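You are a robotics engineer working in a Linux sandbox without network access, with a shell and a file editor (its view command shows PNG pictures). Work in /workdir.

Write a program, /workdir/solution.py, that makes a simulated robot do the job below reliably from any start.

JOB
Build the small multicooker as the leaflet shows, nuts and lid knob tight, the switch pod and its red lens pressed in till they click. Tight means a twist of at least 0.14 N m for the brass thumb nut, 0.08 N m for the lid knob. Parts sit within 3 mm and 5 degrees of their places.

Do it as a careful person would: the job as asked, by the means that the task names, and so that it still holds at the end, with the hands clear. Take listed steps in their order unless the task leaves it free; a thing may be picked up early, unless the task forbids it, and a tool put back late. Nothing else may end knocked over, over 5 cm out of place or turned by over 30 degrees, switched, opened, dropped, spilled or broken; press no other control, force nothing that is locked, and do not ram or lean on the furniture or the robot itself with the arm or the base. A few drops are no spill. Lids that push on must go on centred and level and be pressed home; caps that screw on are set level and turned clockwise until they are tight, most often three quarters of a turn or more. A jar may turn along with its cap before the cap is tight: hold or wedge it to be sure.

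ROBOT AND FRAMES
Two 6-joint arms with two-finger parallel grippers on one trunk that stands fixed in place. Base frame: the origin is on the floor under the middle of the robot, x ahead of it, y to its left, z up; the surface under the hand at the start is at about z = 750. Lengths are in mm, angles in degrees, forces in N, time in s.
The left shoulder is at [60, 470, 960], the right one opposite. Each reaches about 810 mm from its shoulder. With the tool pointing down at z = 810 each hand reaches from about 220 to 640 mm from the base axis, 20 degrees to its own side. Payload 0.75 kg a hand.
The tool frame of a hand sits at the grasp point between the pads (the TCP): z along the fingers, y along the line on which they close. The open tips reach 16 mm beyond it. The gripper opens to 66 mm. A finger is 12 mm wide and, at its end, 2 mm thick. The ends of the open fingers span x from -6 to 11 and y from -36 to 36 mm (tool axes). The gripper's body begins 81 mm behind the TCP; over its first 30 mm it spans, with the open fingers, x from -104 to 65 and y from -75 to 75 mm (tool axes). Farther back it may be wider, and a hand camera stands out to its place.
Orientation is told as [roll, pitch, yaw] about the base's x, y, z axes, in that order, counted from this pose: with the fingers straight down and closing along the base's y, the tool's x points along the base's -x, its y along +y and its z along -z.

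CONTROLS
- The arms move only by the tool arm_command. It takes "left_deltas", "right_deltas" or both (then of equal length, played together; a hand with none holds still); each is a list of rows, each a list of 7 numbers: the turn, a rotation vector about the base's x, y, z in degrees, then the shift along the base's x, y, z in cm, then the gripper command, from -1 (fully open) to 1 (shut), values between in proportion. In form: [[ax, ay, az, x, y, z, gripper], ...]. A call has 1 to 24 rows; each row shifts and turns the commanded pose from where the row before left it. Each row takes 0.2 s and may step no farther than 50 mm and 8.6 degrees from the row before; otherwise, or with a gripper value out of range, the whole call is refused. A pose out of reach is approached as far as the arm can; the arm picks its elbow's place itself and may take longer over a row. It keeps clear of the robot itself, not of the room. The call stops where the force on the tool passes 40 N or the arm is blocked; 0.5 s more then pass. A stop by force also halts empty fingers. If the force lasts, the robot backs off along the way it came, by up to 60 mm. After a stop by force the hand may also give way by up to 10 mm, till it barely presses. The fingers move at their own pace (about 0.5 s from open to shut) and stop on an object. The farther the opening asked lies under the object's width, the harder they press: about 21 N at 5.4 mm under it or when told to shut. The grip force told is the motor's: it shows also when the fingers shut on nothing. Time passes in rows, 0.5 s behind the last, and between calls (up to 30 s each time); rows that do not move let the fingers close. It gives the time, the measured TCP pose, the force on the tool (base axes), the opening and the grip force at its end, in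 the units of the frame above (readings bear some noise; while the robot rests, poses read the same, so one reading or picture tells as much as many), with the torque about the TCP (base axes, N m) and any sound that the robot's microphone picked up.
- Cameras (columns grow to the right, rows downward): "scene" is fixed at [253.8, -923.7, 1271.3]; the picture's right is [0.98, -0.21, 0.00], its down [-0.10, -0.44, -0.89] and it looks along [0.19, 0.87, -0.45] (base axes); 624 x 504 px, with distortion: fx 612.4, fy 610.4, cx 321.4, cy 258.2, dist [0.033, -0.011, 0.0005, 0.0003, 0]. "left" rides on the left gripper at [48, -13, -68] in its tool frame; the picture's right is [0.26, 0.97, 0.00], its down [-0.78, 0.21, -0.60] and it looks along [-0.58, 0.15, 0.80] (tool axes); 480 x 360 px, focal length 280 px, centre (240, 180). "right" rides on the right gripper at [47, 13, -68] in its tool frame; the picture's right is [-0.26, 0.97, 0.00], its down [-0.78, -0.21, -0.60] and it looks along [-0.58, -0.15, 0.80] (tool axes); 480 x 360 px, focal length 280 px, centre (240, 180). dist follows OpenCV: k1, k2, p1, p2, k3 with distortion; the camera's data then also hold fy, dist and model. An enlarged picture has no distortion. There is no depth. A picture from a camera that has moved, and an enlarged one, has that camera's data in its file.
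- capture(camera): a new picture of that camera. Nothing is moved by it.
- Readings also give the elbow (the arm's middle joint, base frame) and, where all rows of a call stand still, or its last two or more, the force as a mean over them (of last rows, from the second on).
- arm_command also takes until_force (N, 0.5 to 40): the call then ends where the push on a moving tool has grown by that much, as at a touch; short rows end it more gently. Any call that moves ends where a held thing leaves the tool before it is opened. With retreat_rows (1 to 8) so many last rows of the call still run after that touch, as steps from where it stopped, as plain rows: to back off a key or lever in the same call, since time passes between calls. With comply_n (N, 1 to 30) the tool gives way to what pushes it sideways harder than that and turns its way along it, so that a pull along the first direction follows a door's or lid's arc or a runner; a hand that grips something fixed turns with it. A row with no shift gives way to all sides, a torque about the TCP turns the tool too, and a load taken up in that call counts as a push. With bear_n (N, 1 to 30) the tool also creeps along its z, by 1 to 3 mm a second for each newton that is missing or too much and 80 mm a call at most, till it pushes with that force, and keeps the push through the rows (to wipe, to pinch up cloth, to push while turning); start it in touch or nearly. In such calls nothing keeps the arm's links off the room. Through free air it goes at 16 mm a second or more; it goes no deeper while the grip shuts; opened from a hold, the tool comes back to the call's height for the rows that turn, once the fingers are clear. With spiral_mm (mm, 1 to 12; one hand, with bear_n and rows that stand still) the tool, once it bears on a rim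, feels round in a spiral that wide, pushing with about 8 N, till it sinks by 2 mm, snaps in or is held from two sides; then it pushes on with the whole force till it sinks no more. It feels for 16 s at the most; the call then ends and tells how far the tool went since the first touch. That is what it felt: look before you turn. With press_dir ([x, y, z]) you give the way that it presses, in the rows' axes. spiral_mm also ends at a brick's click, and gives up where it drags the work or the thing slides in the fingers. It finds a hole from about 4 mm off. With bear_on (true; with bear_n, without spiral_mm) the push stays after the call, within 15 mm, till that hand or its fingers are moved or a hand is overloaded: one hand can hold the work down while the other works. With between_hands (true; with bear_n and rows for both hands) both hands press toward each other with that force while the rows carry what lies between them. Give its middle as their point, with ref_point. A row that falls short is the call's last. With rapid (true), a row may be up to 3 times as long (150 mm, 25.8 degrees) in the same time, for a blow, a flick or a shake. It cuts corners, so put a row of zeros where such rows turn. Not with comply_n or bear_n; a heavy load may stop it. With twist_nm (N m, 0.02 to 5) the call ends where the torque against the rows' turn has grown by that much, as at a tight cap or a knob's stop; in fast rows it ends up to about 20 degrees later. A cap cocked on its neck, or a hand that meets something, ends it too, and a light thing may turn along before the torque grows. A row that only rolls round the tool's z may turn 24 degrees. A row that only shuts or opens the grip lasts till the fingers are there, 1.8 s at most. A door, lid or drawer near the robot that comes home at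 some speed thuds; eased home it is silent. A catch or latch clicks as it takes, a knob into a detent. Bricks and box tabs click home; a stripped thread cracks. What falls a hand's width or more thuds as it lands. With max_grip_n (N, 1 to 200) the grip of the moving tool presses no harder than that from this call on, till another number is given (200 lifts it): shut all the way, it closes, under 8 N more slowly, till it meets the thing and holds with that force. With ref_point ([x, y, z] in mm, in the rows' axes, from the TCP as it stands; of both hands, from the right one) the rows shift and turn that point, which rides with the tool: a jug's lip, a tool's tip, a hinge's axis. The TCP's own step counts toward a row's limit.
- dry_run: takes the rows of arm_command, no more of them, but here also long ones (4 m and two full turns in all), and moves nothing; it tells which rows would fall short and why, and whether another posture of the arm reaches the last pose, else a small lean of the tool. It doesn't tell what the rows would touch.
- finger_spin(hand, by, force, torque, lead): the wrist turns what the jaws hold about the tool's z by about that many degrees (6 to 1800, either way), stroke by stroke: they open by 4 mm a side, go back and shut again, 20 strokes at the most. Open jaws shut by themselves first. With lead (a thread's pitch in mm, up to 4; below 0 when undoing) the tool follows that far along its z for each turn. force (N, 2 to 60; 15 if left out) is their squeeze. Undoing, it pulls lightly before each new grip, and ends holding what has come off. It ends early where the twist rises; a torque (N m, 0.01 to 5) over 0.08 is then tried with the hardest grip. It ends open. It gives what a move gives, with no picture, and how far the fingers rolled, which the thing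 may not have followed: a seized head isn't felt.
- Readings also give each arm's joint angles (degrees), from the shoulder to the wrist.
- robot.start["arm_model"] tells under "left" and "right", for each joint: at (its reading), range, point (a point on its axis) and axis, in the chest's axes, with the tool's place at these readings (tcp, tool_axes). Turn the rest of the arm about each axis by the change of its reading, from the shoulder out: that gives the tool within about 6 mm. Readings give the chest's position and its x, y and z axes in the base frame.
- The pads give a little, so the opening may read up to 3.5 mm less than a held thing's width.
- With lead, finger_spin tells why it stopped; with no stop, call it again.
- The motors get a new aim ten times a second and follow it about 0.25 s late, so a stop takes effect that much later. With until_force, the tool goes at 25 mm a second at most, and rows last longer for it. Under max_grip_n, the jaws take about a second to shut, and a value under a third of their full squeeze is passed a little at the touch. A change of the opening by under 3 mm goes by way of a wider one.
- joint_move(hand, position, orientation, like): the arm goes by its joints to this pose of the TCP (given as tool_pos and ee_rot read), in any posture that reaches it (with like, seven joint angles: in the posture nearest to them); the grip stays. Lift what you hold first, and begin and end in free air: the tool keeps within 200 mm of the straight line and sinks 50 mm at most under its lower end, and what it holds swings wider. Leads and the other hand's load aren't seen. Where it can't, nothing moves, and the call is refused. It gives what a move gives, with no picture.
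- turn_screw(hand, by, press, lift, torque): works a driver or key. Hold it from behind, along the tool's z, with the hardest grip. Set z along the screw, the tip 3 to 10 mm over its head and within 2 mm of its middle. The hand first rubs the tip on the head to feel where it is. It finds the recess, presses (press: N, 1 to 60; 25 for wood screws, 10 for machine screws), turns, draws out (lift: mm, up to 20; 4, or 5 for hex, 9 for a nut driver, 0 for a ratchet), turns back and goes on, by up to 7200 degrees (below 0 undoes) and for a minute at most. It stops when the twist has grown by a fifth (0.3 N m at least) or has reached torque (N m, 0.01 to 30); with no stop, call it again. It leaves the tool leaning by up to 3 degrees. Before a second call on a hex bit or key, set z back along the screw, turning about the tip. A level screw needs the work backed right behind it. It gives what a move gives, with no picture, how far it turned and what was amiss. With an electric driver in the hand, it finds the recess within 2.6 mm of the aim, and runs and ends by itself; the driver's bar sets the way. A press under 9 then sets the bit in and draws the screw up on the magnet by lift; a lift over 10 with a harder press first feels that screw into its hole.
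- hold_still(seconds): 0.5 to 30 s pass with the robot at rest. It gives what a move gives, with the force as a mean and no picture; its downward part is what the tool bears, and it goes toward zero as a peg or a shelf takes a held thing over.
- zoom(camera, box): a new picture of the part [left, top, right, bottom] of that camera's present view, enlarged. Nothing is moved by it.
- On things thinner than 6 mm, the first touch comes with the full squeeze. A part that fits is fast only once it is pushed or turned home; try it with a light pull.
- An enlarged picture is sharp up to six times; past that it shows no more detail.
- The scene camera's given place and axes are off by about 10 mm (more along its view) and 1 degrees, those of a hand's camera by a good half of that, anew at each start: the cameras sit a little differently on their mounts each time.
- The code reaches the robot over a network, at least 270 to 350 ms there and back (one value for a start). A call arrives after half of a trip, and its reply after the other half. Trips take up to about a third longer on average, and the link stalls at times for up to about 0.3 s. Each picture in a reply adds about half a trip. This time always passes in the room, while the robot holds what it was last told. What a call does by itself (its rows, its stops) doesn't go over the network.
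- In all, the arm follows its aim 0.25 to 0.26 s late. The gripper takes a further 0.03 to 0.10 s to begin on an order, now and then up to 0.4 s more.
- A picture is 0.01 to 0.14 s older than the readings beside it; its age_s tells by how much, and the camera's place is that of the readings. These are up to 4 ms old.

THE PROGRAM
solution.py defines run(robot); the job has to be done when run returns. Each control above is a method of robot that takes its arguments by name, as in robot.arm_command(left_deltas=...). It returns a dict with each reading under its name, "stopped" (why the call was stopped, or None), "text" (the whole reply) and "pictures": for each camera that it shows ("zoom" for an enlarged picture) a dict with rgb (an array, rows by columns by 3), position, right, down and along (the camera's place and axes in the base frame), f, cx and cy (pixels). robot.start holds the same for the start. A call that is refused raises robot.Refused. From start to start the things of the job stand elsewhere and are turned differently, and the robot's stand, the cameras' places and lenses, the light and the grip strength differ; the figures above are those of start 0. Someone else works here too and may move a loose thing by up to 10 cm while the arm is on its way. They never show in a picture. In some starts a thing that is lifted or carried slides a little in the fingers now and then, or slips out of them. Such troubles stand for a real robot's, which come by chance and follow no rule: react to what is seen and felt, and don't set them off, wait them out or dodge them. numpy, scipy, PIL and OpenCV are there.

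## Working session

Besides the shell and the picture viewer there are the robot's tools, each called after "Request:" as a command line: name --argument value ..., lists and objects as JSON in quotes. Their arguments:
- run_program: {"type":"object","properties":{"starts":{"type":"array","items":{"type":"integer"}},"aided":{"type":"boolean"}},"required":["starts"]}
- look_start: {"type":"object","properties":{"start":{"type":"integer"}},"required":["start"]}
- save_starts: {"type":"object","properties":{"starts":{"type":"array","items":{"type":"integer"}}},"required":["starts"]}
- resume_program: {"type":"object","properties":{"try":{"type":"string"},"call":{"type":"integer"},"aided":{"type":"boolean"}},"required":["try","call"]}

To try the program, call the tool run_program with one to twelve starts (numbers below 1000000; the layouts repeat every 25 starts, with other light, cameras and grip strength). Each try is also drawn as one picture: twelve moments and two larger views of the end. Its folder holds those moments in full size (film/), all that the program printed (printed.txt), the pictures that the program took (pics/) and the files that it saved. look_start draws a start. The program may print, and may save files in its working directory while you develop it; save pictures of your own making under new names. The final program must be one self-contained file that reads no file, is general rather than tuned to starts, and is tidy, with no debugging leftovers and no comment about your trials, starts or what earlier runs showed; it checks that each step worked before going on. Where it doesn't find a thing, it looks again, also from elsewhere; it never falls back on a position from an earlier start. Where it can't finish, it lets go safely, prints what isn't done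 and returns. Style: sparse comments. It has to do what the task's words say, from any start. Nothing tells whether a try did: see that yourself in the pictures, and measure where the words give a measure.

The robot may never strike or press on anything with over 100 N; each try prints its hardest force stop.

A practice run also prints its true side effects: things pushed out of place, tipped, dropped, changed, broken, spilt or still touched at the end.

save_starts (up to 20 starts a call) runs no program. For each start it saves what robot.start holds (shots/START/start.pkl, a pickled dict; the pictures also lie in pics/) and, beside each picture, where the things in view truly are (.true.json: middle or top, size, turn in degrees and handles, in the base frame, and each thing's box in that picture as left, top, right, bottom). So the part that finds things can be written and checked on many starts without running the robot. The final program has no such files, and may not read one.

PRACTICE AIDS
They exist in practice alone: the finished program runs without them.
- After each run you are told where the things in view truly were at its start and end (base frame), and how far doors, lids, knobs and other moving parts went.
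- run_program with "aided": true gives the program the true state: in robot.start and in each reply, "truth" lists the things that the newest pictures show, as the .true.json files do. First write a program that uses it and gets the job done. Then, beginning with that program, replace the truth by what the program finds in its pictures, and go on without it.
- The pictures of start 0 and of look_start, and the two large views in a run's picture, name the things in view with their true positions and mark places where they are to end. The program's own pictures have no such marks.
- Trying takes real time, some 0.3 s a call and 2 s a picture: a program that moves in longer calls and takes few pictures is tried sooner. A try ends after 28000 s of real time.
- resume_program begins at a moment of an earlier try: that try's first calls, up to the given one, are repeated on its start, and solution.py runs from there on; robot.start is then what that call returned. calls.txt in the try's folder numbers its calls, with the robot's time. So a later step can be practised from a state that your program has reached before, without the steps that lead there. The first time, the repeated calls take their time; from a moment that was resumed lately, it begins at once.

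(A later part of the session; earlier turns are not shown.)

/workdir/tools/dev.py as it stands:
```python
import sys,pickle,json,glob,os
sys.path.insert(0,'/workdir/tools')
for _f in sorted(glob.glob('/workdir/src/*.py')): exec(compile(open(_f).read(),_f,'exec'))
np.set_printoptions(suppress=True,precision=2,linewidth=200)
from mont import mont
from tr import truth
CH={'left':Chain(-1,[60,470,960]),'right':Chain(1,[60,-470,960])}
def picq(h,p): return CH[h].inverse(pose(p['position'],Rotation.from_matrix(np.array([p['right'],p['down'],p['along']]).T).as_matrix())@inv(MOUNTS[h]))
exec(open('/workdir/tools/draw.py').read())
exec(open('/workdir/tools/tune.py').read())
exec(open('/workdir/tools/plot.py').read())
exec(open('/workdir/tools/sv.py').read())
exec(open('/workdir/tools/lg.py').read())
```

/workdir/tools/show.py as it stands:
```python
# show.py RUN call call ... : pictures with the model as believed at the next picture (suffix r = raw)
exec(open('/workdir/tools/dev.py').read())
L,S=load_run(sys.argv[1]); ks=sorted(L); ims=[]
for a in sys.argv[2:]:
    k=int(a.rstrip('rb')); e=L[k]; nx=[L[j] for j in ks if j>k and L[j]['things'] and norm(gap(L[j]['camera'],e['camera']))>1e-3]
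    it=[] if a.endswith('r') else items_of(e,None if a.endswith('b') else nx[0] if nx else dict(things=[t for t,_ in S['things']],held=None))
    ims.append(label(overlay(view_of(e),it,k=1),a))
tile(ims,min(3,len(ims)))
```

View /workdir/tmp/m1.png

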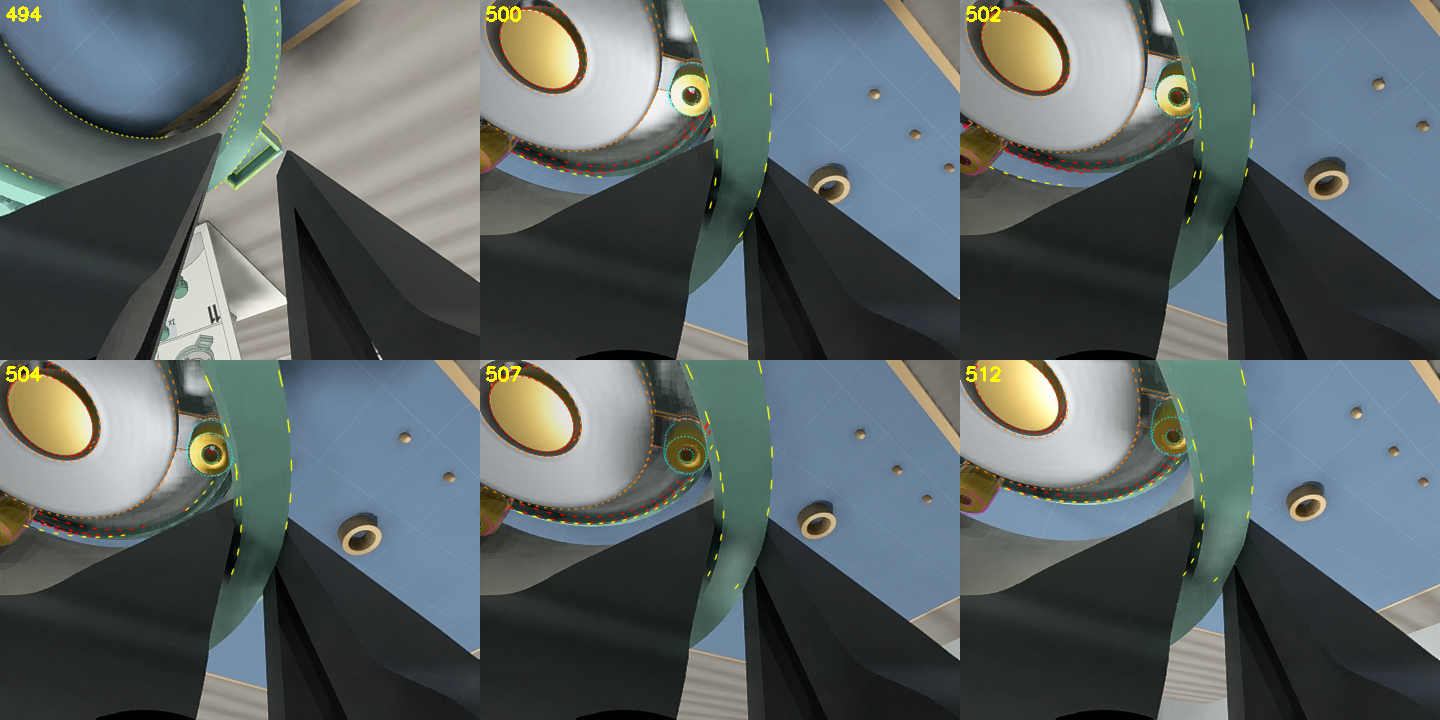

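View /workdir/tmp/m.png

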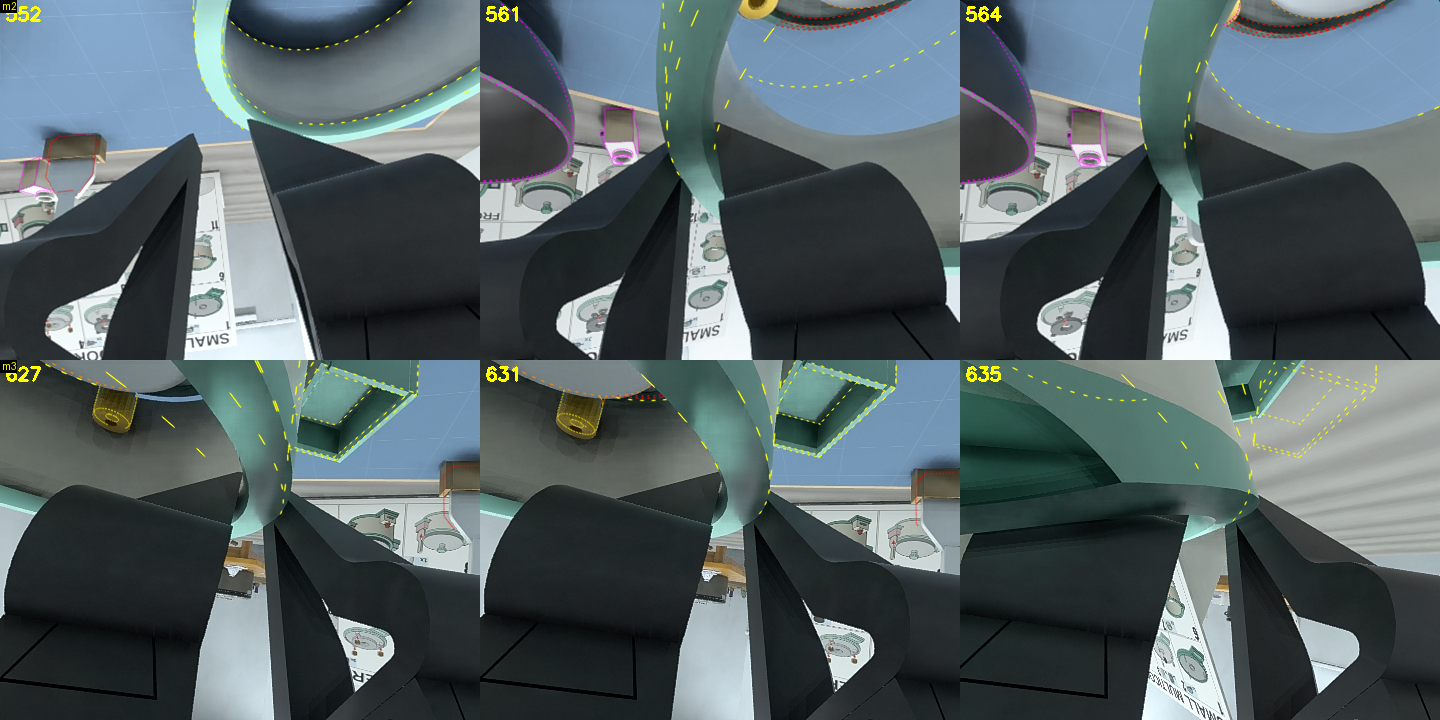

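```bash
cd /workdir && cat src/d_view.py
```

```text
# ---------------------------------------------------------------- fitting shapes to pictures

BLUE, WOOD, BRASS, RED, PINK, GREEN, PALE, STEEL, DARK, TABLE = range(10)
# For each colour, against the mat's: log(r/g), log(b/g) and log(g), then their spreads.
TINTS = np.array([
    (0, 0, -0.2, 0.035, 0.035, 0.4), (0.38, -0.48, 0, 0.07, 0.11, 0.5), (0.4, -0.95, 0, 0.13, 0.24, 0.7),
    (1.1, -0.24, -0.6, 0.25, 0.14, 0.6), (0.56, -0.11, -0.3, 0.15, 0.06, 0.7), (-0.1, -0.28, 0.1, 0.11, 0.06, 0.7),
    (0.21, -0.22, 0.4, 0.05, 0.045, 0.5), (0.19, -0.18, 0.1, 0.045, 0.035, 0.7), (0.24, -0.2, -0.8, 0.08, 0.06, 0.45),
    (0.275, -0.265, 0, 0.025, 0.028, 0.2)], np.float32)


class View:
    """A picture and the pose of its camera; `white` is the mat's colour as that camera sees it."""

    def __init__(self, picture, camera, white=None):
        self.rgb, self.camera, self.back, self.white = picture["rgb"], camera, inv(camera), white
        self.f, self.middle = picture["f"], np.array([picture["cx"], picture["cy"]])
        smooth = blur(self.rgb.astype(np.float32), 0.8)
        self.gy, self.gx = np.gradient(smooth, axis=(0, 1))
        self.faint = 1.2 + 0.012 * blur(smooth.mean(2), 2.0)
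        self.free = cv2.copyMakeBorder(np.ones(np.array(self.faint.shape) - 6, np.uint8), 3, 3, 3, 3, cv2.BORDER_CONSTANT)
        self.fields, self.colours, self.hiders = {}, None, []

    def cover(self, points, mask=None):
        """Marks the outline of the points as hidden."""
        hull = cv2.convexHull(np.clip(self.project(points) - 0.5, -2e4, 2e4).round().astype(np.int32))
        cv2.fillConvexPoly(self.free if mask is None else mask, hull, 0)

    def likeness(self, colour, uv):
        """How much more the picture looks like this colour at these places than like the mat or the table."""
        if self.colours is None:
            r, g, b = np.moveaxis(np.log(cv2.pyrDown(self.rgb) + np.float32(4)) - np.float32(self.white), -1, 0)
            odds = [np.exp(-0.5 * sum(((v - t[k]) / t[k + 3]) ** 2 for k, v in enumerate((r - g, b - g, g)))) for t in TINTS]
            self.colours = [(255 * o / (o + (k != BLUE) * 2 * (odds[BLUE] + odds[TABLE]) + 0.06)).astype(np.uint8)
                            for k, o in enumerate(odds)]
        return sample(self.colours[colour], uv / 2 + 0.25) / 255.0

    def project(self, points):
        p = apply(self.back, points)
        return p[..., :2] * (self.f / np.maximum(p[..., 2:], 1.0)) + self.middle

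    def rays(self, uv):
        return np.concatenate([(uv - self.middle) / self.f, np.ones(uv.shape[:-1] + (1,))], -1) @ self.camera[:3, :3].T

    def on_plane(self, uv, z):
        d = self.rays(uv)
        return self.camera[:3, 3] + d * ((z - self.camera[2, 3]) / np.minimum(d[..., 2], -1e-3))[..., None]

    def frames(self, uv):
        return sample(self.free, uv) > 0

    def shows(self, points, others=()):
        shown = self.frames(self.project(points))
        sight = points[shown] - self.camera[:3, 3]
        far, sight = norm(sight).max(initial=0), unit(sight)
        for shape, T in list(others) + self.hiders:
            centre = apply(T, shape.centre) - self.camera[:3, 3]
            if centre @ centre - min((sight @ centre).max(initial=0), far) ** 2 > shape.radius ** 2 + max(norm(centre) - far, 0) * far * 2:
                continue
            back = inv(T)
            eye, index = apply(back, self.camera[:3, 3]), np.nonzero(shown)[0]
            shown[index] = ~shape.blocks(apply(back, points[index]), eye)
        return shown

    def lines(self, shape, T, others=(), most=500):
        """Those of the shape's lines, in its own frame, that this picture shows."""
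        found = shape.lines(apply(inv(T), self.camera[:3, 3]), T[2, :3], most,
                            lambda points: self.frames(self.project(apply(T, points))))
        return found[self.shows(apply(T, found[:, 6:9]), others)]

    def scale(self, point):
        return self.f / max((point - self.camera[:3, 3]) @ self.camera[:3, 2], 20.0)

    def field(self, level):
        """Harmonics of the edges' directions, spread over about 2 ** level pixels."""
        if level not in self.fields:
            a, b = np.sum(self.gx ** 2 - self.gy ** 2, 2), np.sum(2 * self.gx * self.gy, 2)
            size, angle = np.hypot(a, b), np.arctan2(b, a)
            rows, cols = np.indices(size.shape)
            at, across = np.dstack([cols, rows]) + 0.5, np.dstack([np.cos(angle / 2), np.sin(angle / 2)])
            crest = (size >= sample(size, at + across)) & (size >= sample(size, at - across))
            strength = crest * size / (size + (2 * self.faint) ** 2)
            waves = np.dstack([wave(k * angle) * strength for k in (1, 2) for wave in (np.cos, np.sin)])
            for k in range(5):
                waves = cv2.pyrDown(waves) if k > 1 else waves.astype(np.float32)
                self.fields[k] = blur(waves, (1.0, 2.0, 1.9, 1.9, 1.9)[k]) * (1.25 * 2 ** k)
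        return self.fields[level]

    def support(self, lines, T, offsets, level):
        """For T shifted by each offset, the length of the lines that lies on edges; and their whole length."""
        points = apply(T, lines[:, :3])
        run = self.project(points + lines[:, 3:6] @ T[:3, :3].T) - self.project(points)
        angle, length = 2 * np.arctan2(run[:, 0], -run[:, 1]), norm(run)
        p = np.float32(apply(self.back, points)) + np.float32(offsets @ self.camera[:3, :3])[:, None]
        uv = p[..., :2] * (np.float32(self.f) / np.maximum(p[..., 2:], 1)) + np.float32(self.middle)
        waves = sample(self.field(level), (uv - 0.5) / 2 ** max(level - 1, 0) + 0.5)
        agree = np.einsum("onk,kn->on", waves, np.float32([wave(k * angle) for k in (1, 2) for wave in (np.cos, np.sin)]))
        return np.minimum(agree, 1) @ length, length.sum()

    def probe(self, lines, T, pivot, reach):
        """Looks across the lines for edges: the edges' offsets and strengths, how the lines move with T and with the shape's size, their lengths."""
        points = apply(T, lines[:, :3])
        uv = self.project(points)
        run = self.project(apply(T, lines[:, :3] + lines[:, 3:6])) - uv
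        across = unit(run)[:, ::-1] * [1, -1]
        steps = np.arange(-np.ceil(reach) - 1, np.ceil(reach) + 1.1, 0.7)
        at = uv[:, None] + steps[:, None] * across[:, None]
        gx, gy, (nx, ny) = sample(self.gx, at), sample(self.gy, at), across.T[:, :, None, None]
        rise = gx * nx + gy * ny
        size, askew = norm(rise), norm(gx * ny - gy * nx)
        lighter = np.sign(np.sum((self.project(apply(T, lines[:, :3] + lines[:, 9:])) - uv) * across, 1))
        contrary = (rise[:, 1:-1].sum(2) * (lighter * (norm(lines[:, 9:]) > 0.5))[:, None]) < 0
        low, mid, high = size[:, :-2], size[:, 1:-1], size[:, 2:]
        crest = (mid > low) & (mid >= high) & (askew[:, 1:-1] < 0.5 * mid)
        offsets = steps[1:-1] + 0.35 * (low - high) / np.minimum(low - 2 * mid + high, -1e-6) * crest
        strength = crest * mid / sample(self.faint, uv)[:, None]
        strength = np.where(contrary, np.minimum(0.2 * strength, 0.7), strength)
        best = np.argsort(-strength, 1)[:, :5]
        local = apply(self.back, points)
        slope = np.c_[across, -np.sum(across * local[:, :2], 1) / local[:, 2]] * (self.f / local[:, 2:]) @ self.camera[:3, :3].T
        return (np.take_along_axis(offsets, best, 1), np.take_along_axis(strength, best, 1),
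                np.c_[np.radians(np.cross(points - pivot, slope)), slope, np.sum(slope * (points - points.mean(0)), 1)], norm(run))


class Fit:
    """A pose found for a shape, its covariance, the share of its lines that lie on edges and their length in pixels."""

    def __init__(self, T, spread, share, length):
        self.T, self.spread, self.share, self.length = T, spread, share, length


def refine(shape, views, T, guess, spread, others=(), reach=1.5):
    """Draws the pose T onto the edges within `reach` mm, held by the covariance `spread` about `guess`."""
    prior = np.diag([0] * 6 + [(shape.radius / 0.2) ** 2])
    prior[:6, :6] = np.linalg.inv(spread)
    for wide in (reach, reach / 2, 0.0):
        parts = []
        for view in views:
            lines, scale = view.lines(shape, T, others), view.scale(apply(T, shape.centre))
            if len(lines) > 3:
                floor = np.hypot(0.55, 0.1 * scale)
                width = min(max(0.6 * wide * scale, floor), 12)
                parts.append(view.probe(lines, T, T[:3, 3], 2.5 * width) + (np.tile([width, floor], (len(lines), 1)),))
        if not parts:
            return Fit(T, spread, 0.0, 0.0)
        offsets, strength, J, lengths, widths = (np.concatenate(p) for p in zip(*parts))
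        clear = strength ** 2 / (strength ** 2 + 2)
        appeal = clear * np.sqrt(strength / (strength.max(1, keepdims=True) + 1e-6))
        weight = np.minimum(lengths / (6 * widths[:, 1]), 1)
        step, off = np.zeros(7), np.r_[gap(guess, T), 0]
        for shrink in (1, 1, 0.8, 0.6, 0.5, 0.5):
            width = np.maximum(widths[:, 0] * shrink, widths[:, 1])
            miss = offsets - (J @ step)[:, None]
            near = np.exp(-0.5 * (miss / width[:, None]) ** 2)
            belief = appeal * near / (np.sum(appeal * near, 1, keepdims=True) + 0.15) * (weight / width ** 2)[:, None]
            info = J.T @ (J * belief.sum(1)[:, None])
            step += np.linalg.solve(info + prior, J.T @ np.sum(belief * miss, 1) - prior @ (off + step))
        T = nudged(T, step[:6])
        hit = np.max(clear * np.exp(-0.25 * (miss / widths[:, 1:]) ** 2), 1)
        share, length = np.sum(hit * lengths) / lengths.sum(), lengths.sum()
    return Fit(T, np.linalg.inv(info + prior)[:6, :6], share, length)


def snap(shape, views, T, spread, others, reach):
    """Refines the pose T first within `reach`, then finely."""
    return refine(shape, views, refine(shape, views, T, T, spread, others, reach).T, T, spread, others, 1.0)


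def spread_of(turn, shift, R=np.eye(3)):
    """A pose's covariance from its turns and shifts about and along the axes R."""
    axes = np.kron(np.eye(2), R)
    return axes @ np.diag(np.square(np.r_[np.broadcast_to(turn, 3), np.broadcast_to(shift, 3)])) @ axes.T
```

```bash
cd /workdir && awk '/===== pod/{f=1} f' runs/040_start5/trace.txt | grep -v "settle\|search\|detect" | head -90 | cut -c1-150
```

```text
 558 ===== pod t=1114 cpu=139 wall=2427
 558 PICK pod right [ 616. -416.  772.] tilt 0 -> [350. -93. 762.] tilt 0
 560 travel right [ 618. -418.  850.] err [ 0.1  0.6  0.5 -2.8  4.4 -6.7]
 562 confirm pod True [-0.  -0.1  0.  -1.1 -2.4 -2.7] tilt 0 drift [0. 0. 0. 0. 0. 0.]
 567 picked True open 48.8 of 50.0
 568 travel right [352. -96. 818.] err [-0.1  0.3  0.3 -1.8  2.4 -2.5]
 569   size_up 0.60 len 1861 [ 0.4  0.3 -0.1  0.4 -0.5  1.2] open 48.8
 571   touch [ 0.1  0.   0.1 -1.2  0.1  1.6] F [-1.9 -1.7  5.6]
 573   touch [ 0.1  0.1 -0.1  1.1  1.1  0.6] F [-0.2  0.7 -2.8]
 574 PICK pod left [350. -93. 785.] tilt 15 -> seat tilt 15
 577 travel left [345. -83. 862.] err [ 0.1  0.1 -0.2 -3.  -4.6  4.2]
 579 found [('pod', 406, -48, 784, 0)]
 579 confirm pod False [-0.3  0.  -0.3 55.5 45.  -0.8] tilt 0 drift [ 0.2 -0.2 -0.   1.  -0.1 -0.9]
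 579 picked False open 59.0 of 50.0
 579 PICK pod right [406. -48. 784.] tilt 0 -> [350. -83. 762.] tilt 0
 583 travel right [405. -45. 862.] err [-0.2 -0.1  0.1 -1.4  1.6  4. ]
 585 confirm pod True [ 0.5  0.4  0.7 -1.2  0.6 -0.4] tilt 0 drift [-0.8  0.   0.   1.1 -2.7 -1.9]
 591 picked True open 49.0 of 50.0
 592 travel right [350. -79. 818.] err [-0.1 -0.1 -0.   0.1 -1.  -1.6]
 593   size_up 0.60 len 1570 [ 0.1  0.5  0.2  0.4 -0.4  1. ] open 49.0
 595   touch [ 0.1  0.1  0.  -1.   0.2  1.8] F [-2.9 -4.1  5.1]
 597   touch [-0.   0.1 -0.1  0.9  1.  -0.9] F [-0.1  0.3 -2.5]
 598 PICK pod left [350. -83. 785.] tilt 15 -> seat tilt 15
 601 travel left [350. -71. 862.] err [-0.3 -0.   0.1  4.3  0.3  4.1]
 603 confirm pod True [ 0.2  0.2 -0.   0.9 -6.  -0.8] tilt 0 drift [ 0.2 -0.2  0.   1.1 -0.2 -0.9]
 610 picked True open 48.9 of 50.0
 612 travel left [327. 104. 837.] err [ 0.1  0.2  0.2 -3.1  3.3 -0.9]
 614   size_up 0.56 len 2033 [-0.3  0.2  0.1 -0.3  0.1  0.4] open 48.9
 614   cooker 0.61/0.65 len 4060 [-0.2 -0.2 -0.5 -0.5] [-0.3 -0.2 -0.7 -0.7]
 614   parent 0.54 len 2761 [ 0.2  0.2 -0.   0.1  0.  -0. ]
 616   size_up 0.53 len 2037 [-0.3  0.2  0.1 -0.2  0.1  0.4] open 48.9
 616   parent 0.54 len 1512 [ 0.2  0.1 -0.  -0.1  0.  -0.3]
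 618   size_up 0.53 len 2037 [-0.2  0.2  0.1 -0.2  0.1  0.3] open 48.9
 618   parent 0.48 len 1468 [ 0.1  0.1 -0.  -0.1 -0.   0. ]
 618 lined up [-0.5  0.  -0.1 -0.4 -2.  13.8]
 619   touch [-0.   0.1 -0.   0.4  0.5  0.5] F [ 0.1 -0.6  1. ]
 620   touch [-0.   0.1  0.2  0.6  0.5  0.2] F [-0.5  0.8  1.2]
 621 SOUND 'snap'
 621   touch [-0.1  0.1  0.2  0.9  0.1  1.7] F [-0.1  4.2  5.8]
 623   touch [-0.2 -0.2 -0.  -0.1 -1.9  2.9] F [-0.8  0.4 -2.8]
 626   cooker 0.54/0.56 len 4915 [-0.4  0.1 -0.3 -0. ] [-0.4  0.1 -0.3 -0.1]
 626   parent 0.52 len 2935 [ 0.2 -0.2  0.   0.2  0.1 -0.1]
 626 inspect 0.59/0.59 [ 0.9  0.4 -0.1 -0.2] [-0.1  0.1 -0.  -0.  -0.  -0.1]
 626 built pod
 626 ===== lens t=1258 cpu=160 wall=2632
 626 PICK lens right [488. -59. 772.] tilt 22 -> seat tilt 22
 628 travel right [474. -73. 845.] err [-0.1  0.4  0.8 -4.   3.2  0.9]
 630 confirm lens True [-0.3  0.1 -0.   0.   0.9 -0.1] tilt 0 drift [-0.5 -0.1 -0.   0.6 -1.9 -0.9]
 635 picked True open 12.5 of 14.0
 636 travel right [326. 103. 858.] err [ 0.1 -0.3  0.4 -3.4 -0.7  2.8]
 638   size_up 0.81 len 317 [ 0.1  0.1 -0.  -0.1 -0.5 -1.3] open 12.5
 638   cooker 0.55/0.51 len 4861 [ 0.  -1.4  0.1  1.6] [ 0.1 -1.5  0.2  1.7]
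 638   parent 0.58 len 2670 [-0.4  0.9  0.1  0.7  0.3  2.1]
 640   size_up 0.88 len 321 [ 0.2 -0.  -0.1 -0.  -0.5 -1.4] open 12.5
 640   parent 0.61 len 1493 [-0.3  0.8 -0.   0.3 -0.4  1.2]
 642   size_up 0.86 len 314 [-0.   0.2  0.  -0.  -0.4 -1.4] open 12.5
 642   parent 0.63 len 1492 [-0.3  0.6 -0.4  0.5  0.3  1.2]
 642 lined up [ 0.4  0.5 -0.   2.   0.7 10.1]
 643   touch [ 0.5 -0.1  0.2  1.6  2.3  5.1] F [-2.6 -1.7  7.1]
 644   wiggle 1.8 2.6451214822244538 [ 0.  -0.1 -0.1  1.3  3.4  6.7] [ -5.4 -15.6   5.4]
 645   touch [ 0.9 -0.5  0.3  2.   5.5  6.5] F [3.9 9.1 2.3]
 648   size_up 0.85 len 322 [ 0.1  0.5  0.   0.1 -0.5 -1.4] open 12.5
 648   cooker 0.54/0.54 len 4436 [0.2 0.3 1.  1.3] [0.2 0.3 1.1 1.5]
 648   parent 0.55 len 2565 [-0.3  0.9  0.1  1.1  0.4  1. ]
 650   size_up 0.84 len 308 [ 0.5  0.2 -0.2  0.  -0.5 -1.4] open 12.5
 650   parent 0.60 len 1488 [-0.2  0.5 -0.4 -0.2  0.1  1.2]
 652   size_up 0.84 len 322 [ 0.4  0.3 -0.1  0.  -0.5 -1.4] open 12.5
 652   parent 0.61 len 1529 [-0.1  0.4 -0.1  0.7  0.1  1.3]
 652 lined up [ 0.2  0.3 -0.   1.3  1.3  9.4]
 653   touch [ 0.8 -0.3  0.1  2.7  2.1  6.9] F [ 3.1  8.6 -0.5]
 654   wiggle 2.6 4.383208896280621 [ 0.4 -0.1  0.   2.5  3.3  8.2] [-2.7 -7.9  0.1]
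 655   touch [ 0.9 -0.3  0.1  2.3  3.   6.6] F [3.9 9.1 0.9]
 658   size_up 0.87 len 308 [ 0.3  0.3 -0.1  0.  -0.5 -1.4] open 12.5
 658   cooker 0.50/0.51 len 4487 [ 0.5 -0.3  0.7  1.5] [ 0.6 -0.6  0.7  0.9]
 658   parent 0.56 len 2362 [-0.1  0.8  0.2  1.8  0.8 -0.5]
 660   size_up 0.90 len 322 [ 0.5  0.4 -0.2  0.1 -0.5 -1.4] open 12.5
 660   parent 0.58 len 1507 [ 0.1  0.3 -0.3 -0.3  0.6  1.2]
 660 lined up [-0.5  0.1  0.   0.8 -0.2  9.5]
 661   touch [-0.4  0.3  0.2 -0.2  0.3  2.1] F [ 0.1 -0.6  2.8]
 662 SOUND 'snap, pop'
 662   touch [-0.2 -0.1 -0.2 -0.1  1.1  3.6] F [0.8 2.2 8.5]
 663   touch [ 0.2 -0.1 -0.  -0.1  0.9  6.4] F [0.3 2.5 8.9]
 664   touch [ 0.5 -0.2 -0.3  0.3  1.2  9.4] F [-4.  -4.3 10.6]
 665   touch [ 0.5 -0.3 -0.3  1.1  1.8 12.3] F [-3.  -2.4 14.4]
 666   touch [ 0.8 -0.6 -0.1  1.6  2.2 15.3] F [-3.7 -3.9 14.4]
 667   touch [ 1.3 -0.5 -0.3  2.2  2.5 18.2] F [-2.5 -4.1 16.9]
 668   touch [ 1.5 -0.6  0.   3.   3.  21.2] F [-5.5 -9.9 16.2]
 668 ## Setback: the lens does not click
 669   touch [-0.4  0.4 -0.5  2.1  0.1 -2.4] F [ 0.1 -0.2 -3.3]
 669 ===== lens t=1342 cpu=168 wall=2806
```

```bash
cd /workdir && awk '$1>=669' runs/040_start5/trace.txt | grep -v "settle\|search\|detect" | head -64 | cut -c1-150; python tools/show.py 040_start5 642r 660r 659 672r 671
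```

```text
 669   touch [-0.4  0.4 -0.5  2.1  0.1 -2.4] F [ 0.1 -0.2 -3.3]
 669 ===== lens t=1342 cpu=168 wall=2806
 670 travel right [326. 105. 857.] err [-0.1 -0.  -0.1  2.1 -0.7  1.2]
 672   size_up 0.66 len 305 [ 1.2 -0.5 -0.5 -0.7 -1.1 -1.2] open 12.5
 672 ## Setback: the cooker is not where it was
 673   touch [-0.4  0.3 -0.3 -0.7  0.9 -4. ] F [ 0.  -0.2 -1.9]
 673 ===== lens t=1350 cpu=169 wall=2820
 676 travel left [389. 147. 950.] err [-0.1  0.2 -0.1  0.4 -0.5 -1.4]
 677 found [('cooker', 435, 114, 817, 1)]
 680 travel right [325. 104. 857.] err [ 0.3 -0.   0.4 -3.7  0.2  1.1]
 682   size_up 0.67 len 304 [ 2.  -1.2 -0.8 -0.9 -1.3 -1. ] open 12.5
 682   cooker 0.22/0.25 len 4549 [ 0.6 -0.4  0.6  0.7] [ 1.8 -0.8  0.3  1.5]
 682   parent 0.16 len 2542 [0. 0. 0. 0. 0. 0.]
 684   size_up 0.65 len 306 [ 1.5 -0.6 -0.6 -0.8 -1.1 -1.1] open 12.5
 684   parent 0.22 len 1532 [0. 0. 0. 0. 0. 0.]
 686   size_up 0.61 len 296 [ 0.9 -0.5 -0.4 -0.8 -1.1 -1.1] open 12.5
 686   parent 0.13 len 1578 [0. 0. 0. 0. 0. 0.]
 688   size_up 0.64 len 298 [ 1.1 -0.9 -0.4 -0.8 -1.1 -1.1] open 12.5
 688   parent 0.18 len 1472 [0. 0. 0. 0. 0. 0.]
 688 lined up [ 0.5 -0.6 -0.   1.   1.1 11.7]
 689   touch [ 0.9 -0.9 -0.1  3.2  3.8  9.4] F [ 0.6 -1.5  5.1]
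 690   wiggle 1.8 6.998327158661368 [ 0.2 -0.4 -0.1  4.   3.8 10.1] [-0.5 -4.5  3.4]
 691   touch [ 0.8 -0.5 -0.2  3.7  2.8  8.6] F [3.7 7.  3.9]
 692 SOUND 'pop'
 694   size_up 0.72 len 308 [ 1.4 -0.6 -0.6 -0.2 -1.1 -1.5] open 12.5
 694   cooker 0.30/0.33 len 4294 [ 0.1 -1.   0.5  1.7] [ 0.  -0.7  0.3  1.5]
 694   parent 0.19 len 2450 [0. 0. 0. 0. 0. 0.]
 695 SOUND 'snap'
 696   size_up 0.61 len 312 [ 2.  -0.4 -0.8 -0.7 -1.2 -1.2] open 12.5
 696   parent 0.18 len 1604 [0. 0. 0. 0. 0. 0.]
 698   size_up 0.65 len 303 [ 1.7 -0.4 -0.7 -0.7 -1.3 -1.1] open 12.5
 698   parent 0.24 len 1536 [0. 0. 0. 0. 0. 0.]
 698 lined up [ 0.4 -0.1 -0.   0.1  0.7 10.5]
 699   touch [ 0.6 -0.8  0.2  0.3  1.7  8.9] F [-1.2 -3.6  6.8]
 700   wiggle 2.6 6.441724231179933 [ 0.1 -0.2 -0.1  2.6  2.8 10.7] [ -2.6 -10.9   4. ]
 701   touch [ 0.4 -0.2 -0.3  2.4  2.4  5.5] F [1.1 1.2 9.1]
 704   size_up 0.63 len 291 [ 1.3  0.7 -0.5 -0.9 -1.2 -1.2] open 12.5
 704   cooker 0.23/0.23 len 4608 [ 0.7  0.1 -0.1  1.2] [ 1.1  2.6 -0.9  0.4]
 704   parent 0.17 len 2515 [0. 0. 0. 0. 0. 0.]
 706   size_up 0.69 len 358 [-1.9 28.   2.   2.2 -0.7 -1.9] open 12.5
 706 ## Setback: the lens has slid in the fingers
 707   touch [-0.6  0.1 -0.2  0.1 -1.6 -5.8] F [ 0.3  0.1 -3.3]
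 707 ===== lens t=1423 cpu=183 wall=2993
 708 travel right [331. -45. 799.] err [ 0.5 -2.1 -0.8  6.1 -1.  29.3]
 709   size_up 0.66 len 328 [-0.9 30.1  1.3  1.  -0.9 -2.1] open 12.6
 710 STOPPED arm_command stopped in row 5 (right hand): the force on the tool passed its limit at 42 N (the readings are from after the stop); the com
 710 ## Setback: stopped in row 5 (right hand): the force on the tool passed its limit at 42 N (the readings are from after the stop); the commanded p
 710 ===== lens t=1431 cpu=184 wall=3014
 711 SOUND 'pop'
 711 travel right [330. -45. 797.] err [ 0.7 -2.1  0.6  3.8  4.9 30.7]
 712   size_up 0.62 len 332 [-1.3 34.7  2.1 -0.5 -1.   0.2] open 12.7
 713 SOUND 'pop'
 714   touch [  0.9  -0.1   2.1 -12.3  12.2   1.5] F [-5.9  5.1 14.2]
 715 SOUND 'thud'
 716   touch [ 0.1  0.8 -1.5  8.4 -8.8 -9.7] F [0.8 1.7 0.8]
 717 PICK lens left [340. -53. 772.] tilt 8 -> seat tilt 8
 720 travel left [338. -49. 848.] err [ 0.3  0.2 -0.7 -0.2 -1.1  2.8]
 723 travel left [285.  29. 958.] err [ 0.1  0.3 -0.4 -2.4  3.1 -1.1]
 725 travel left [401. 112. 958.] err [-0.1 -0.   0.3  3.9  0.1 -2.7]
 727 travel left [404.  80. 948.] err [ 0.  -0.1 -0.4 -0.8 -0.  -0.1]
 729 travel left [351.  87. 958.] err [-0.  -0.2  0.  -1.6 -1.6 -0.3]
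 731 travel left [454. 105. 948.] err [ 0.  -0.1 -0.1 -0.3  1.5  3. ]
 734 travel right [ 321. -401.  954.] err [-0.4  0.4 -0.1  1.6 -2.1 -4.6]
 737 travel left [325. 417. 958.] err [ 0.1  0.4  0.1 -2.  -0.4 -1.9]Traceback (most recent call last):
  File "/workdir/tools/show.py", line 5, in <module>
    k=int(a.rstrip('rb')); e=L[k]; nx=[L[j] for j in ks if j>k and L[j]['things'] and norm(gap(L[j]['camera'],e['camera']))>1e-3]
                             ~^^^
KeyError: 659
```

```bash
cd /workdir && python tools/show.py 040_start5 641 642 660 671b 672r 677b; sed -n 1,200p runs/040_start5/printed.txt | head -30
```

```text
Setback: stopped in row 9 (left hand): the held thing left the tool; the commanded pose is now the measured one
Setback: the lens does not click
Setback: the cooker is not where it was
Setback: the lens has slid in the fingers
Setback: stopped in row 5 (right hand): the force on the tool passed its limit at 42 N (the readings are from after the stop); the commanded pose is now the measured one
Setback: the lens cannot be found
Setback: the lens cannot be found
Setback: the lens cannot be found
Setback: the lens cannot be found
Setback: the lens cannot be found
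Not done: the lens cannot be found
Setback: there is no free way for the left arm
Setback: there is no free way for the left arm
Setback: there is no free way for the left arm
done 11 calls 889 t=1907 cpu=234 wall=3577Traceback (most recent call last):
  File "/workdir/tools/show.py", line 5, in <module>
    k=int(a.rstrip('rb')); e=L[k]; nx=[L[j] for j in ks if j>k and L[j]['things'] and norm(gap(L[j]['camera'],e['camera']))>1e-3]
                             ~^^^
KeyError: 641
```

View /workdir/tmp/m.png

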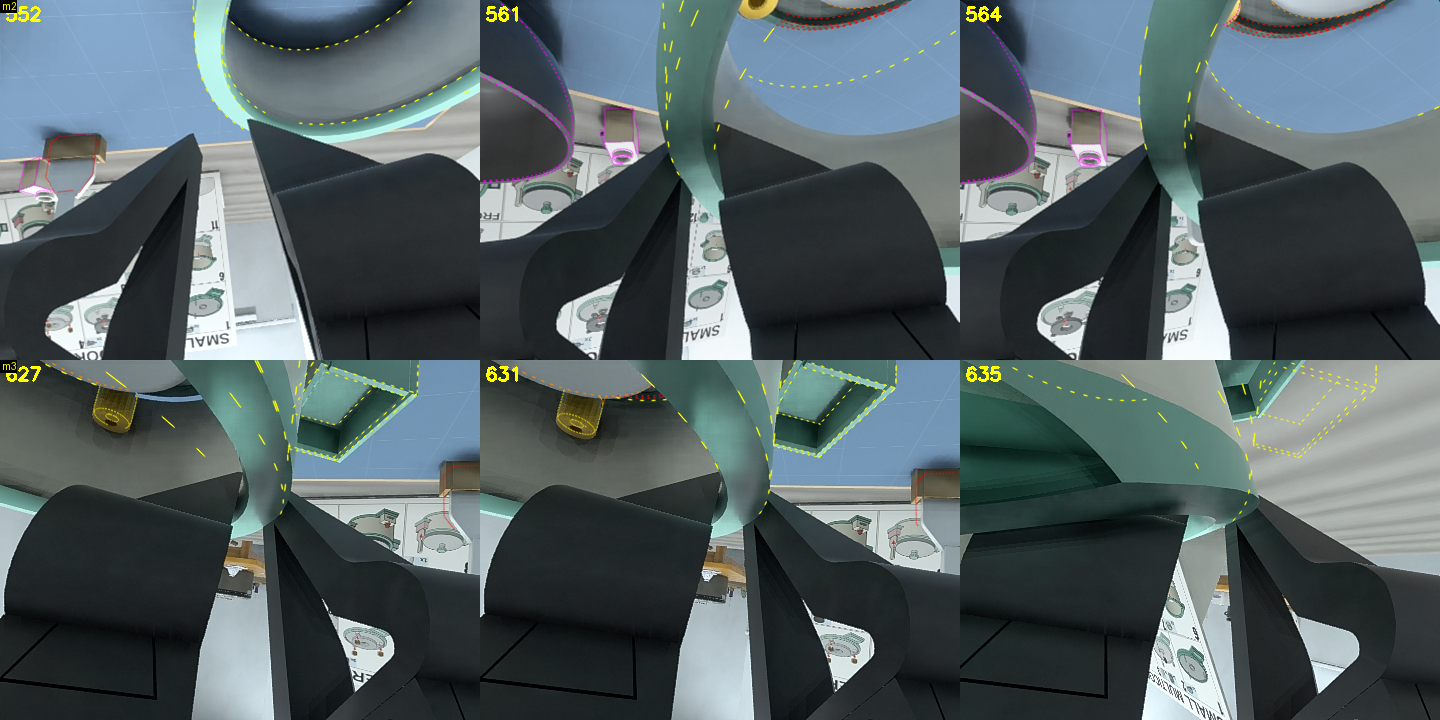

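```bash
cd /workdir && sed -i 's/k=int(a.rstrip(.rb.)); e=L\[k\]/k=max(j for j in ks if j<=int(a.rstrip("rb"))); e=L[k]/' tools/show.py && python tools/show.py 040_start5 637 642 660 671b 672r 677b
```

```text
(no output)
```

View /workdir/tmp/m.png

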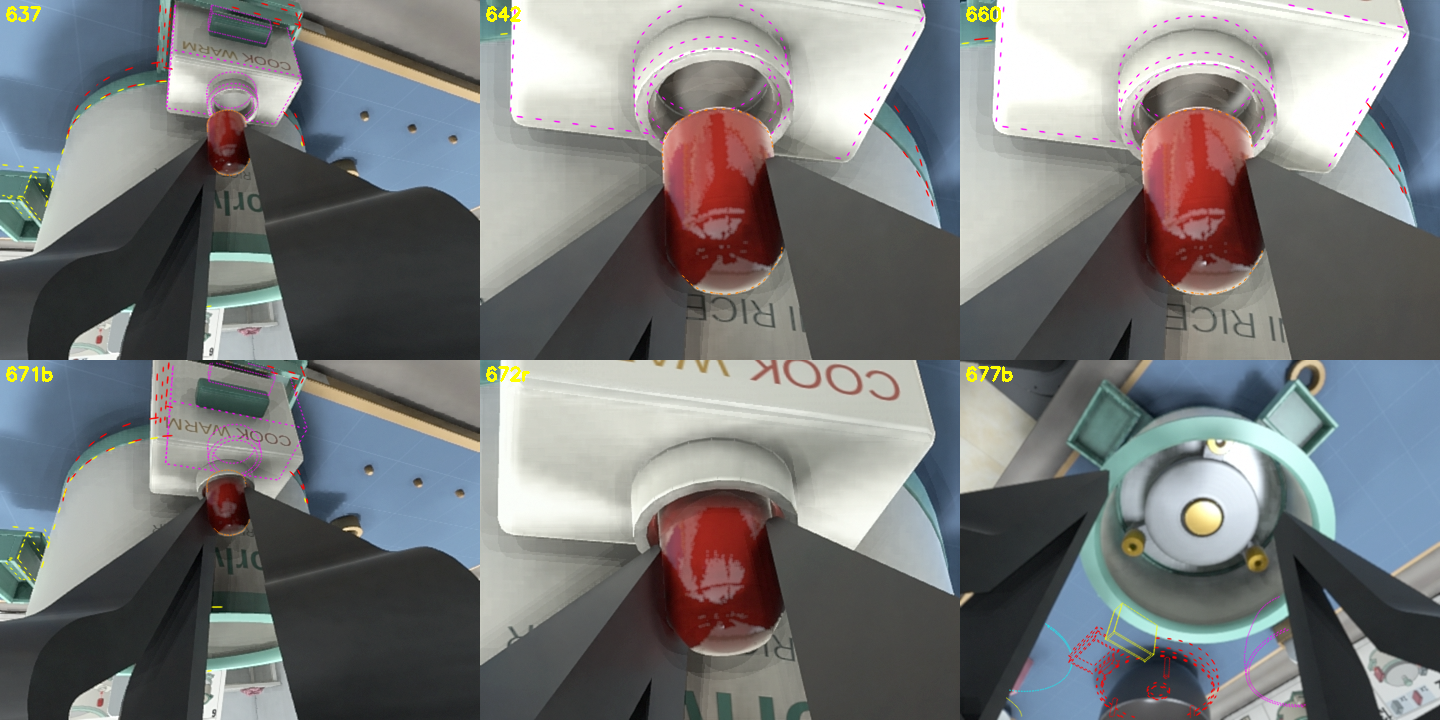

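```bash
cd /workdir && for f in $(grep -l "SOUND" runs/0[3-4]*/trace.txt); do echo "== $f"; grep -A1 -B1 "SOUND" $f | grep -v "^--" | grep "SOUND\|touch" | cut -c1-90 | head -24; done 2>/dev/null | head -150
```

```text
== runs/040_start1/trace.txt
 617   touch [ 0.1 -0.   0.   0.3  0.3  2.1] F [0.1 0.2 4.6]
 618 SOUND 'snap'
 618   touch [ 0.1  0.  -0.1  0.6 -0.   4.3] F [-1.5 -1.6 10.5]
 636   touch [0.2 0.1 0.1 0.2 0.7 1.4] F [-2.8 -5.8  2.4]
 637 SOUND 'snap'
 637   touch [-0.1 -0.   0.1 -0.4  0.3  3.4] F [-2.1 -2.1  7.8]
== runs/040_start3/trace.txt
 676   touch [ 0.1  0.2 -0.3  0.1  0.2 -1.7] F [0.5 0.  2.7]
 677 SOUND 'snap'
 677   touch [ 0.   0.  -0.2  0.5 -0.2  1.1] F [-1.2  2.3  9.2]
 701   touch [ 0.3  0.  -0.1  1.9 -0.4  2.5] F [0.7 3.3 1.7]
 702 SOUND 'snap'
 702   touch [ 0.1 -0.1 -0.2  2.   0.3  4.7] F [-2.6 -9.1  3.6]
== runs/040_start5/trace.txt
 620   touch [-0.   0.1  0.2  0.6  0.5  0.2] F [-0.5  0.8  1.2]
 621 SOUND 'snap'
 621   touch [-0.1  0.1  0.2  0.9  0.1  1.7] F [-0.1  4.2  5.8]
 661   touch [-0.4  0.3  0.2 -0.2  0.3  2.1] F [ 0.1 -0.6  2.8]
 662 SOUND 'snap, pop'
 662   touch [-0.2 -0.1 -0.2 -0.1  1.1  3.6] F [0.8 2.2 8.5]
 691   touch [ 0.8 -0.5 -0.2  3.7  2.8  8.6] F [3.7 7.  3.9]
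 692 SOUND 'pop'
 695 SOUND 'snap'
 711 SOUND 'pop'
 713 SOUND 'pop'
 714   touch [  0.9  -0.1   2.1 -12.3  12.2   1.5] F [-5.9  5.1 14.2]
 715 SOUND 'thud'
 716   touch [ 0.1  0.8 -1.5  8.4 -8.8 -9.7] F [0.8 1.7 0.8]
```

```bash
cd /workdir && grep -n "=====\|##" runs/040_start3/trace.txt | sed -n 7,22p | cut -c1-100; awk '/===== nut/{n++} n==1' runs/040_start3/trace.txt | grep -v "settle\|search\|detect\|touch" | cut -c1-125 | awk 'NR<=22 || NR%3==0' | head -80
```

```text
140: 147 ===== nut t=287 cpu=85 wall=717
193: 236 ===== nut t=450 cpu=92 wall=1153
288: 386 ## The nut may not be tight.
294: 391 ===== nut t=776 cpu=105 wall=1924
381: 539 ## Setback: the fingers missed the nut
383: 541 ===== nut t=1034 cpu=112 wall=2686
385: 544 ## Setback: the cooker is not where it was
386: 544 ===== nut t=1040 cpu=112 wall=2693
411: 581 ===== thermostat t=1105 cpu=119 wall=2812
445: 619 ===== shell t=1175 cpu=127 wall=2910
469: 637 ===== pod t=1210 cpu=135 wall=2975
514: 682 ===== lens t=1313 cpu=159 wall=3139
542: 707 ===== pot t=1358 cpu=166 wall=3216
551: 718 ## Setback: the pot has slid in the fingers
552: 718 ===== pot t=1380 cpu=168 wall=3241
582: 748 ===== lid t=1436 cpu=176 wall=3327
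 147 ===== nut t=287 cpu=85 wall=717
 147 PICK nut left [259.   7. 759.] tilt 0 -> seat tilt 0
 148 travel left [259.   7. 836.] err [-0.1 -0.2 -0.2 -1.3 -1.6  2. ]
 150 confirm nut True [ 0.1  0.3 -0.   0.  -0.   0.1] tilt 0 drift [ 0.1  0.1  0.  -0.2  0.8 -0.5]
 155 picked True open 18.3 of 19.6
 156 travel left [457.  87. 847.] err [ 0.5  0.2  0.3  1.8  2.7 -2.2]
 158   size_up 0.65 len 882 [ 0.5  1.7 -0.1  1.   0.2 -1.1] open 18.3
 158   cooker 0.73/0.73 len 4258 [-0.1 -0.1 -0.1  0.1] [-0.2 -0.1 -0.1  0.1]
 158   parent 0.73 len 2666 [ 0.1 -0.   0.2  0.1  0.2  0.1]
 160   size_up 0.63 len 880 [ 0.2  1.3 -0.1  0.9  0.3 -1.1] open 18.3
 160   parent 0.73 len 618 [-0.   0.  -0.   0.1  0.1 -0. ]
 160 lined up [ 0.4  0.2 -0.  -1.6 -0.  11.4]
 162   roll -45->159 tw 0.07 open 18.4 F [-1.4 -0.8  4.9]
 169 regrip 0.64 h 5.7 z 5.5 moved [ 0.1 -1.3] in hand [ 1.9 -0.1 21.1] 18.3 t 326
 170   roll -159->159 tw 0.06 open 18.3 F [ 1.4 -1.1  0.3]
 175 regrip 0.63 h 4.8 z 4.6 moved [-0.1  0.8] in hand [-0.   0.7 23.4] 18.7 t 338
 176   roll -160->159 tw 0.08 open 18.3 F [-0.1  0.2 -0.2]
 184 regrip 0.60 h 4.0 z 3.6 moved [ 1.4 -0.6] in hand [ 3.2  0.2 22.7] 18.9 t 357
 185   roll -160->159 tw 0.05 open 18.8 F [-3.7  3.4 -0.2]
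 193 regrip 0.66 h 3.1 z 2.9 moved [0.3 1.5] in hand [ 2.5 -0.3 23.8] 18.9 t 374
 194   roll -160->160 tw 0.12 open 18.7 F [-3.8  2.8 -0.9]
 200 regrip 0.68 h 2.2 z 2.1 moved [-1.5  2.1] in hand [ 1.9  0.2 24.9] 18.4 t 390
 207 regrip 0.64 h 1.3 z 1.1 moved [ 0.1 -0.6] in hand [ 0.8  0.3 26.8] 18.4 t 405
 218 STOPPED arm_command stopped in row 5 (left hand): the torque grew by the amount asked; the commanded pose is now the mea
 223   roll -116->-111 tw 0.22 open 18.3 F [0.  0.6 0.5]
 226   roll -103->-99 tw 0.29 open 18.3 F [ 1.1 -1.4  3.2]
 236   cooker 0.57/0.56 len 5559 [ 1.3  1.  -2.2  0. ] [ 1.9  0.8 -2.8  0.7]
 236 built nut
```

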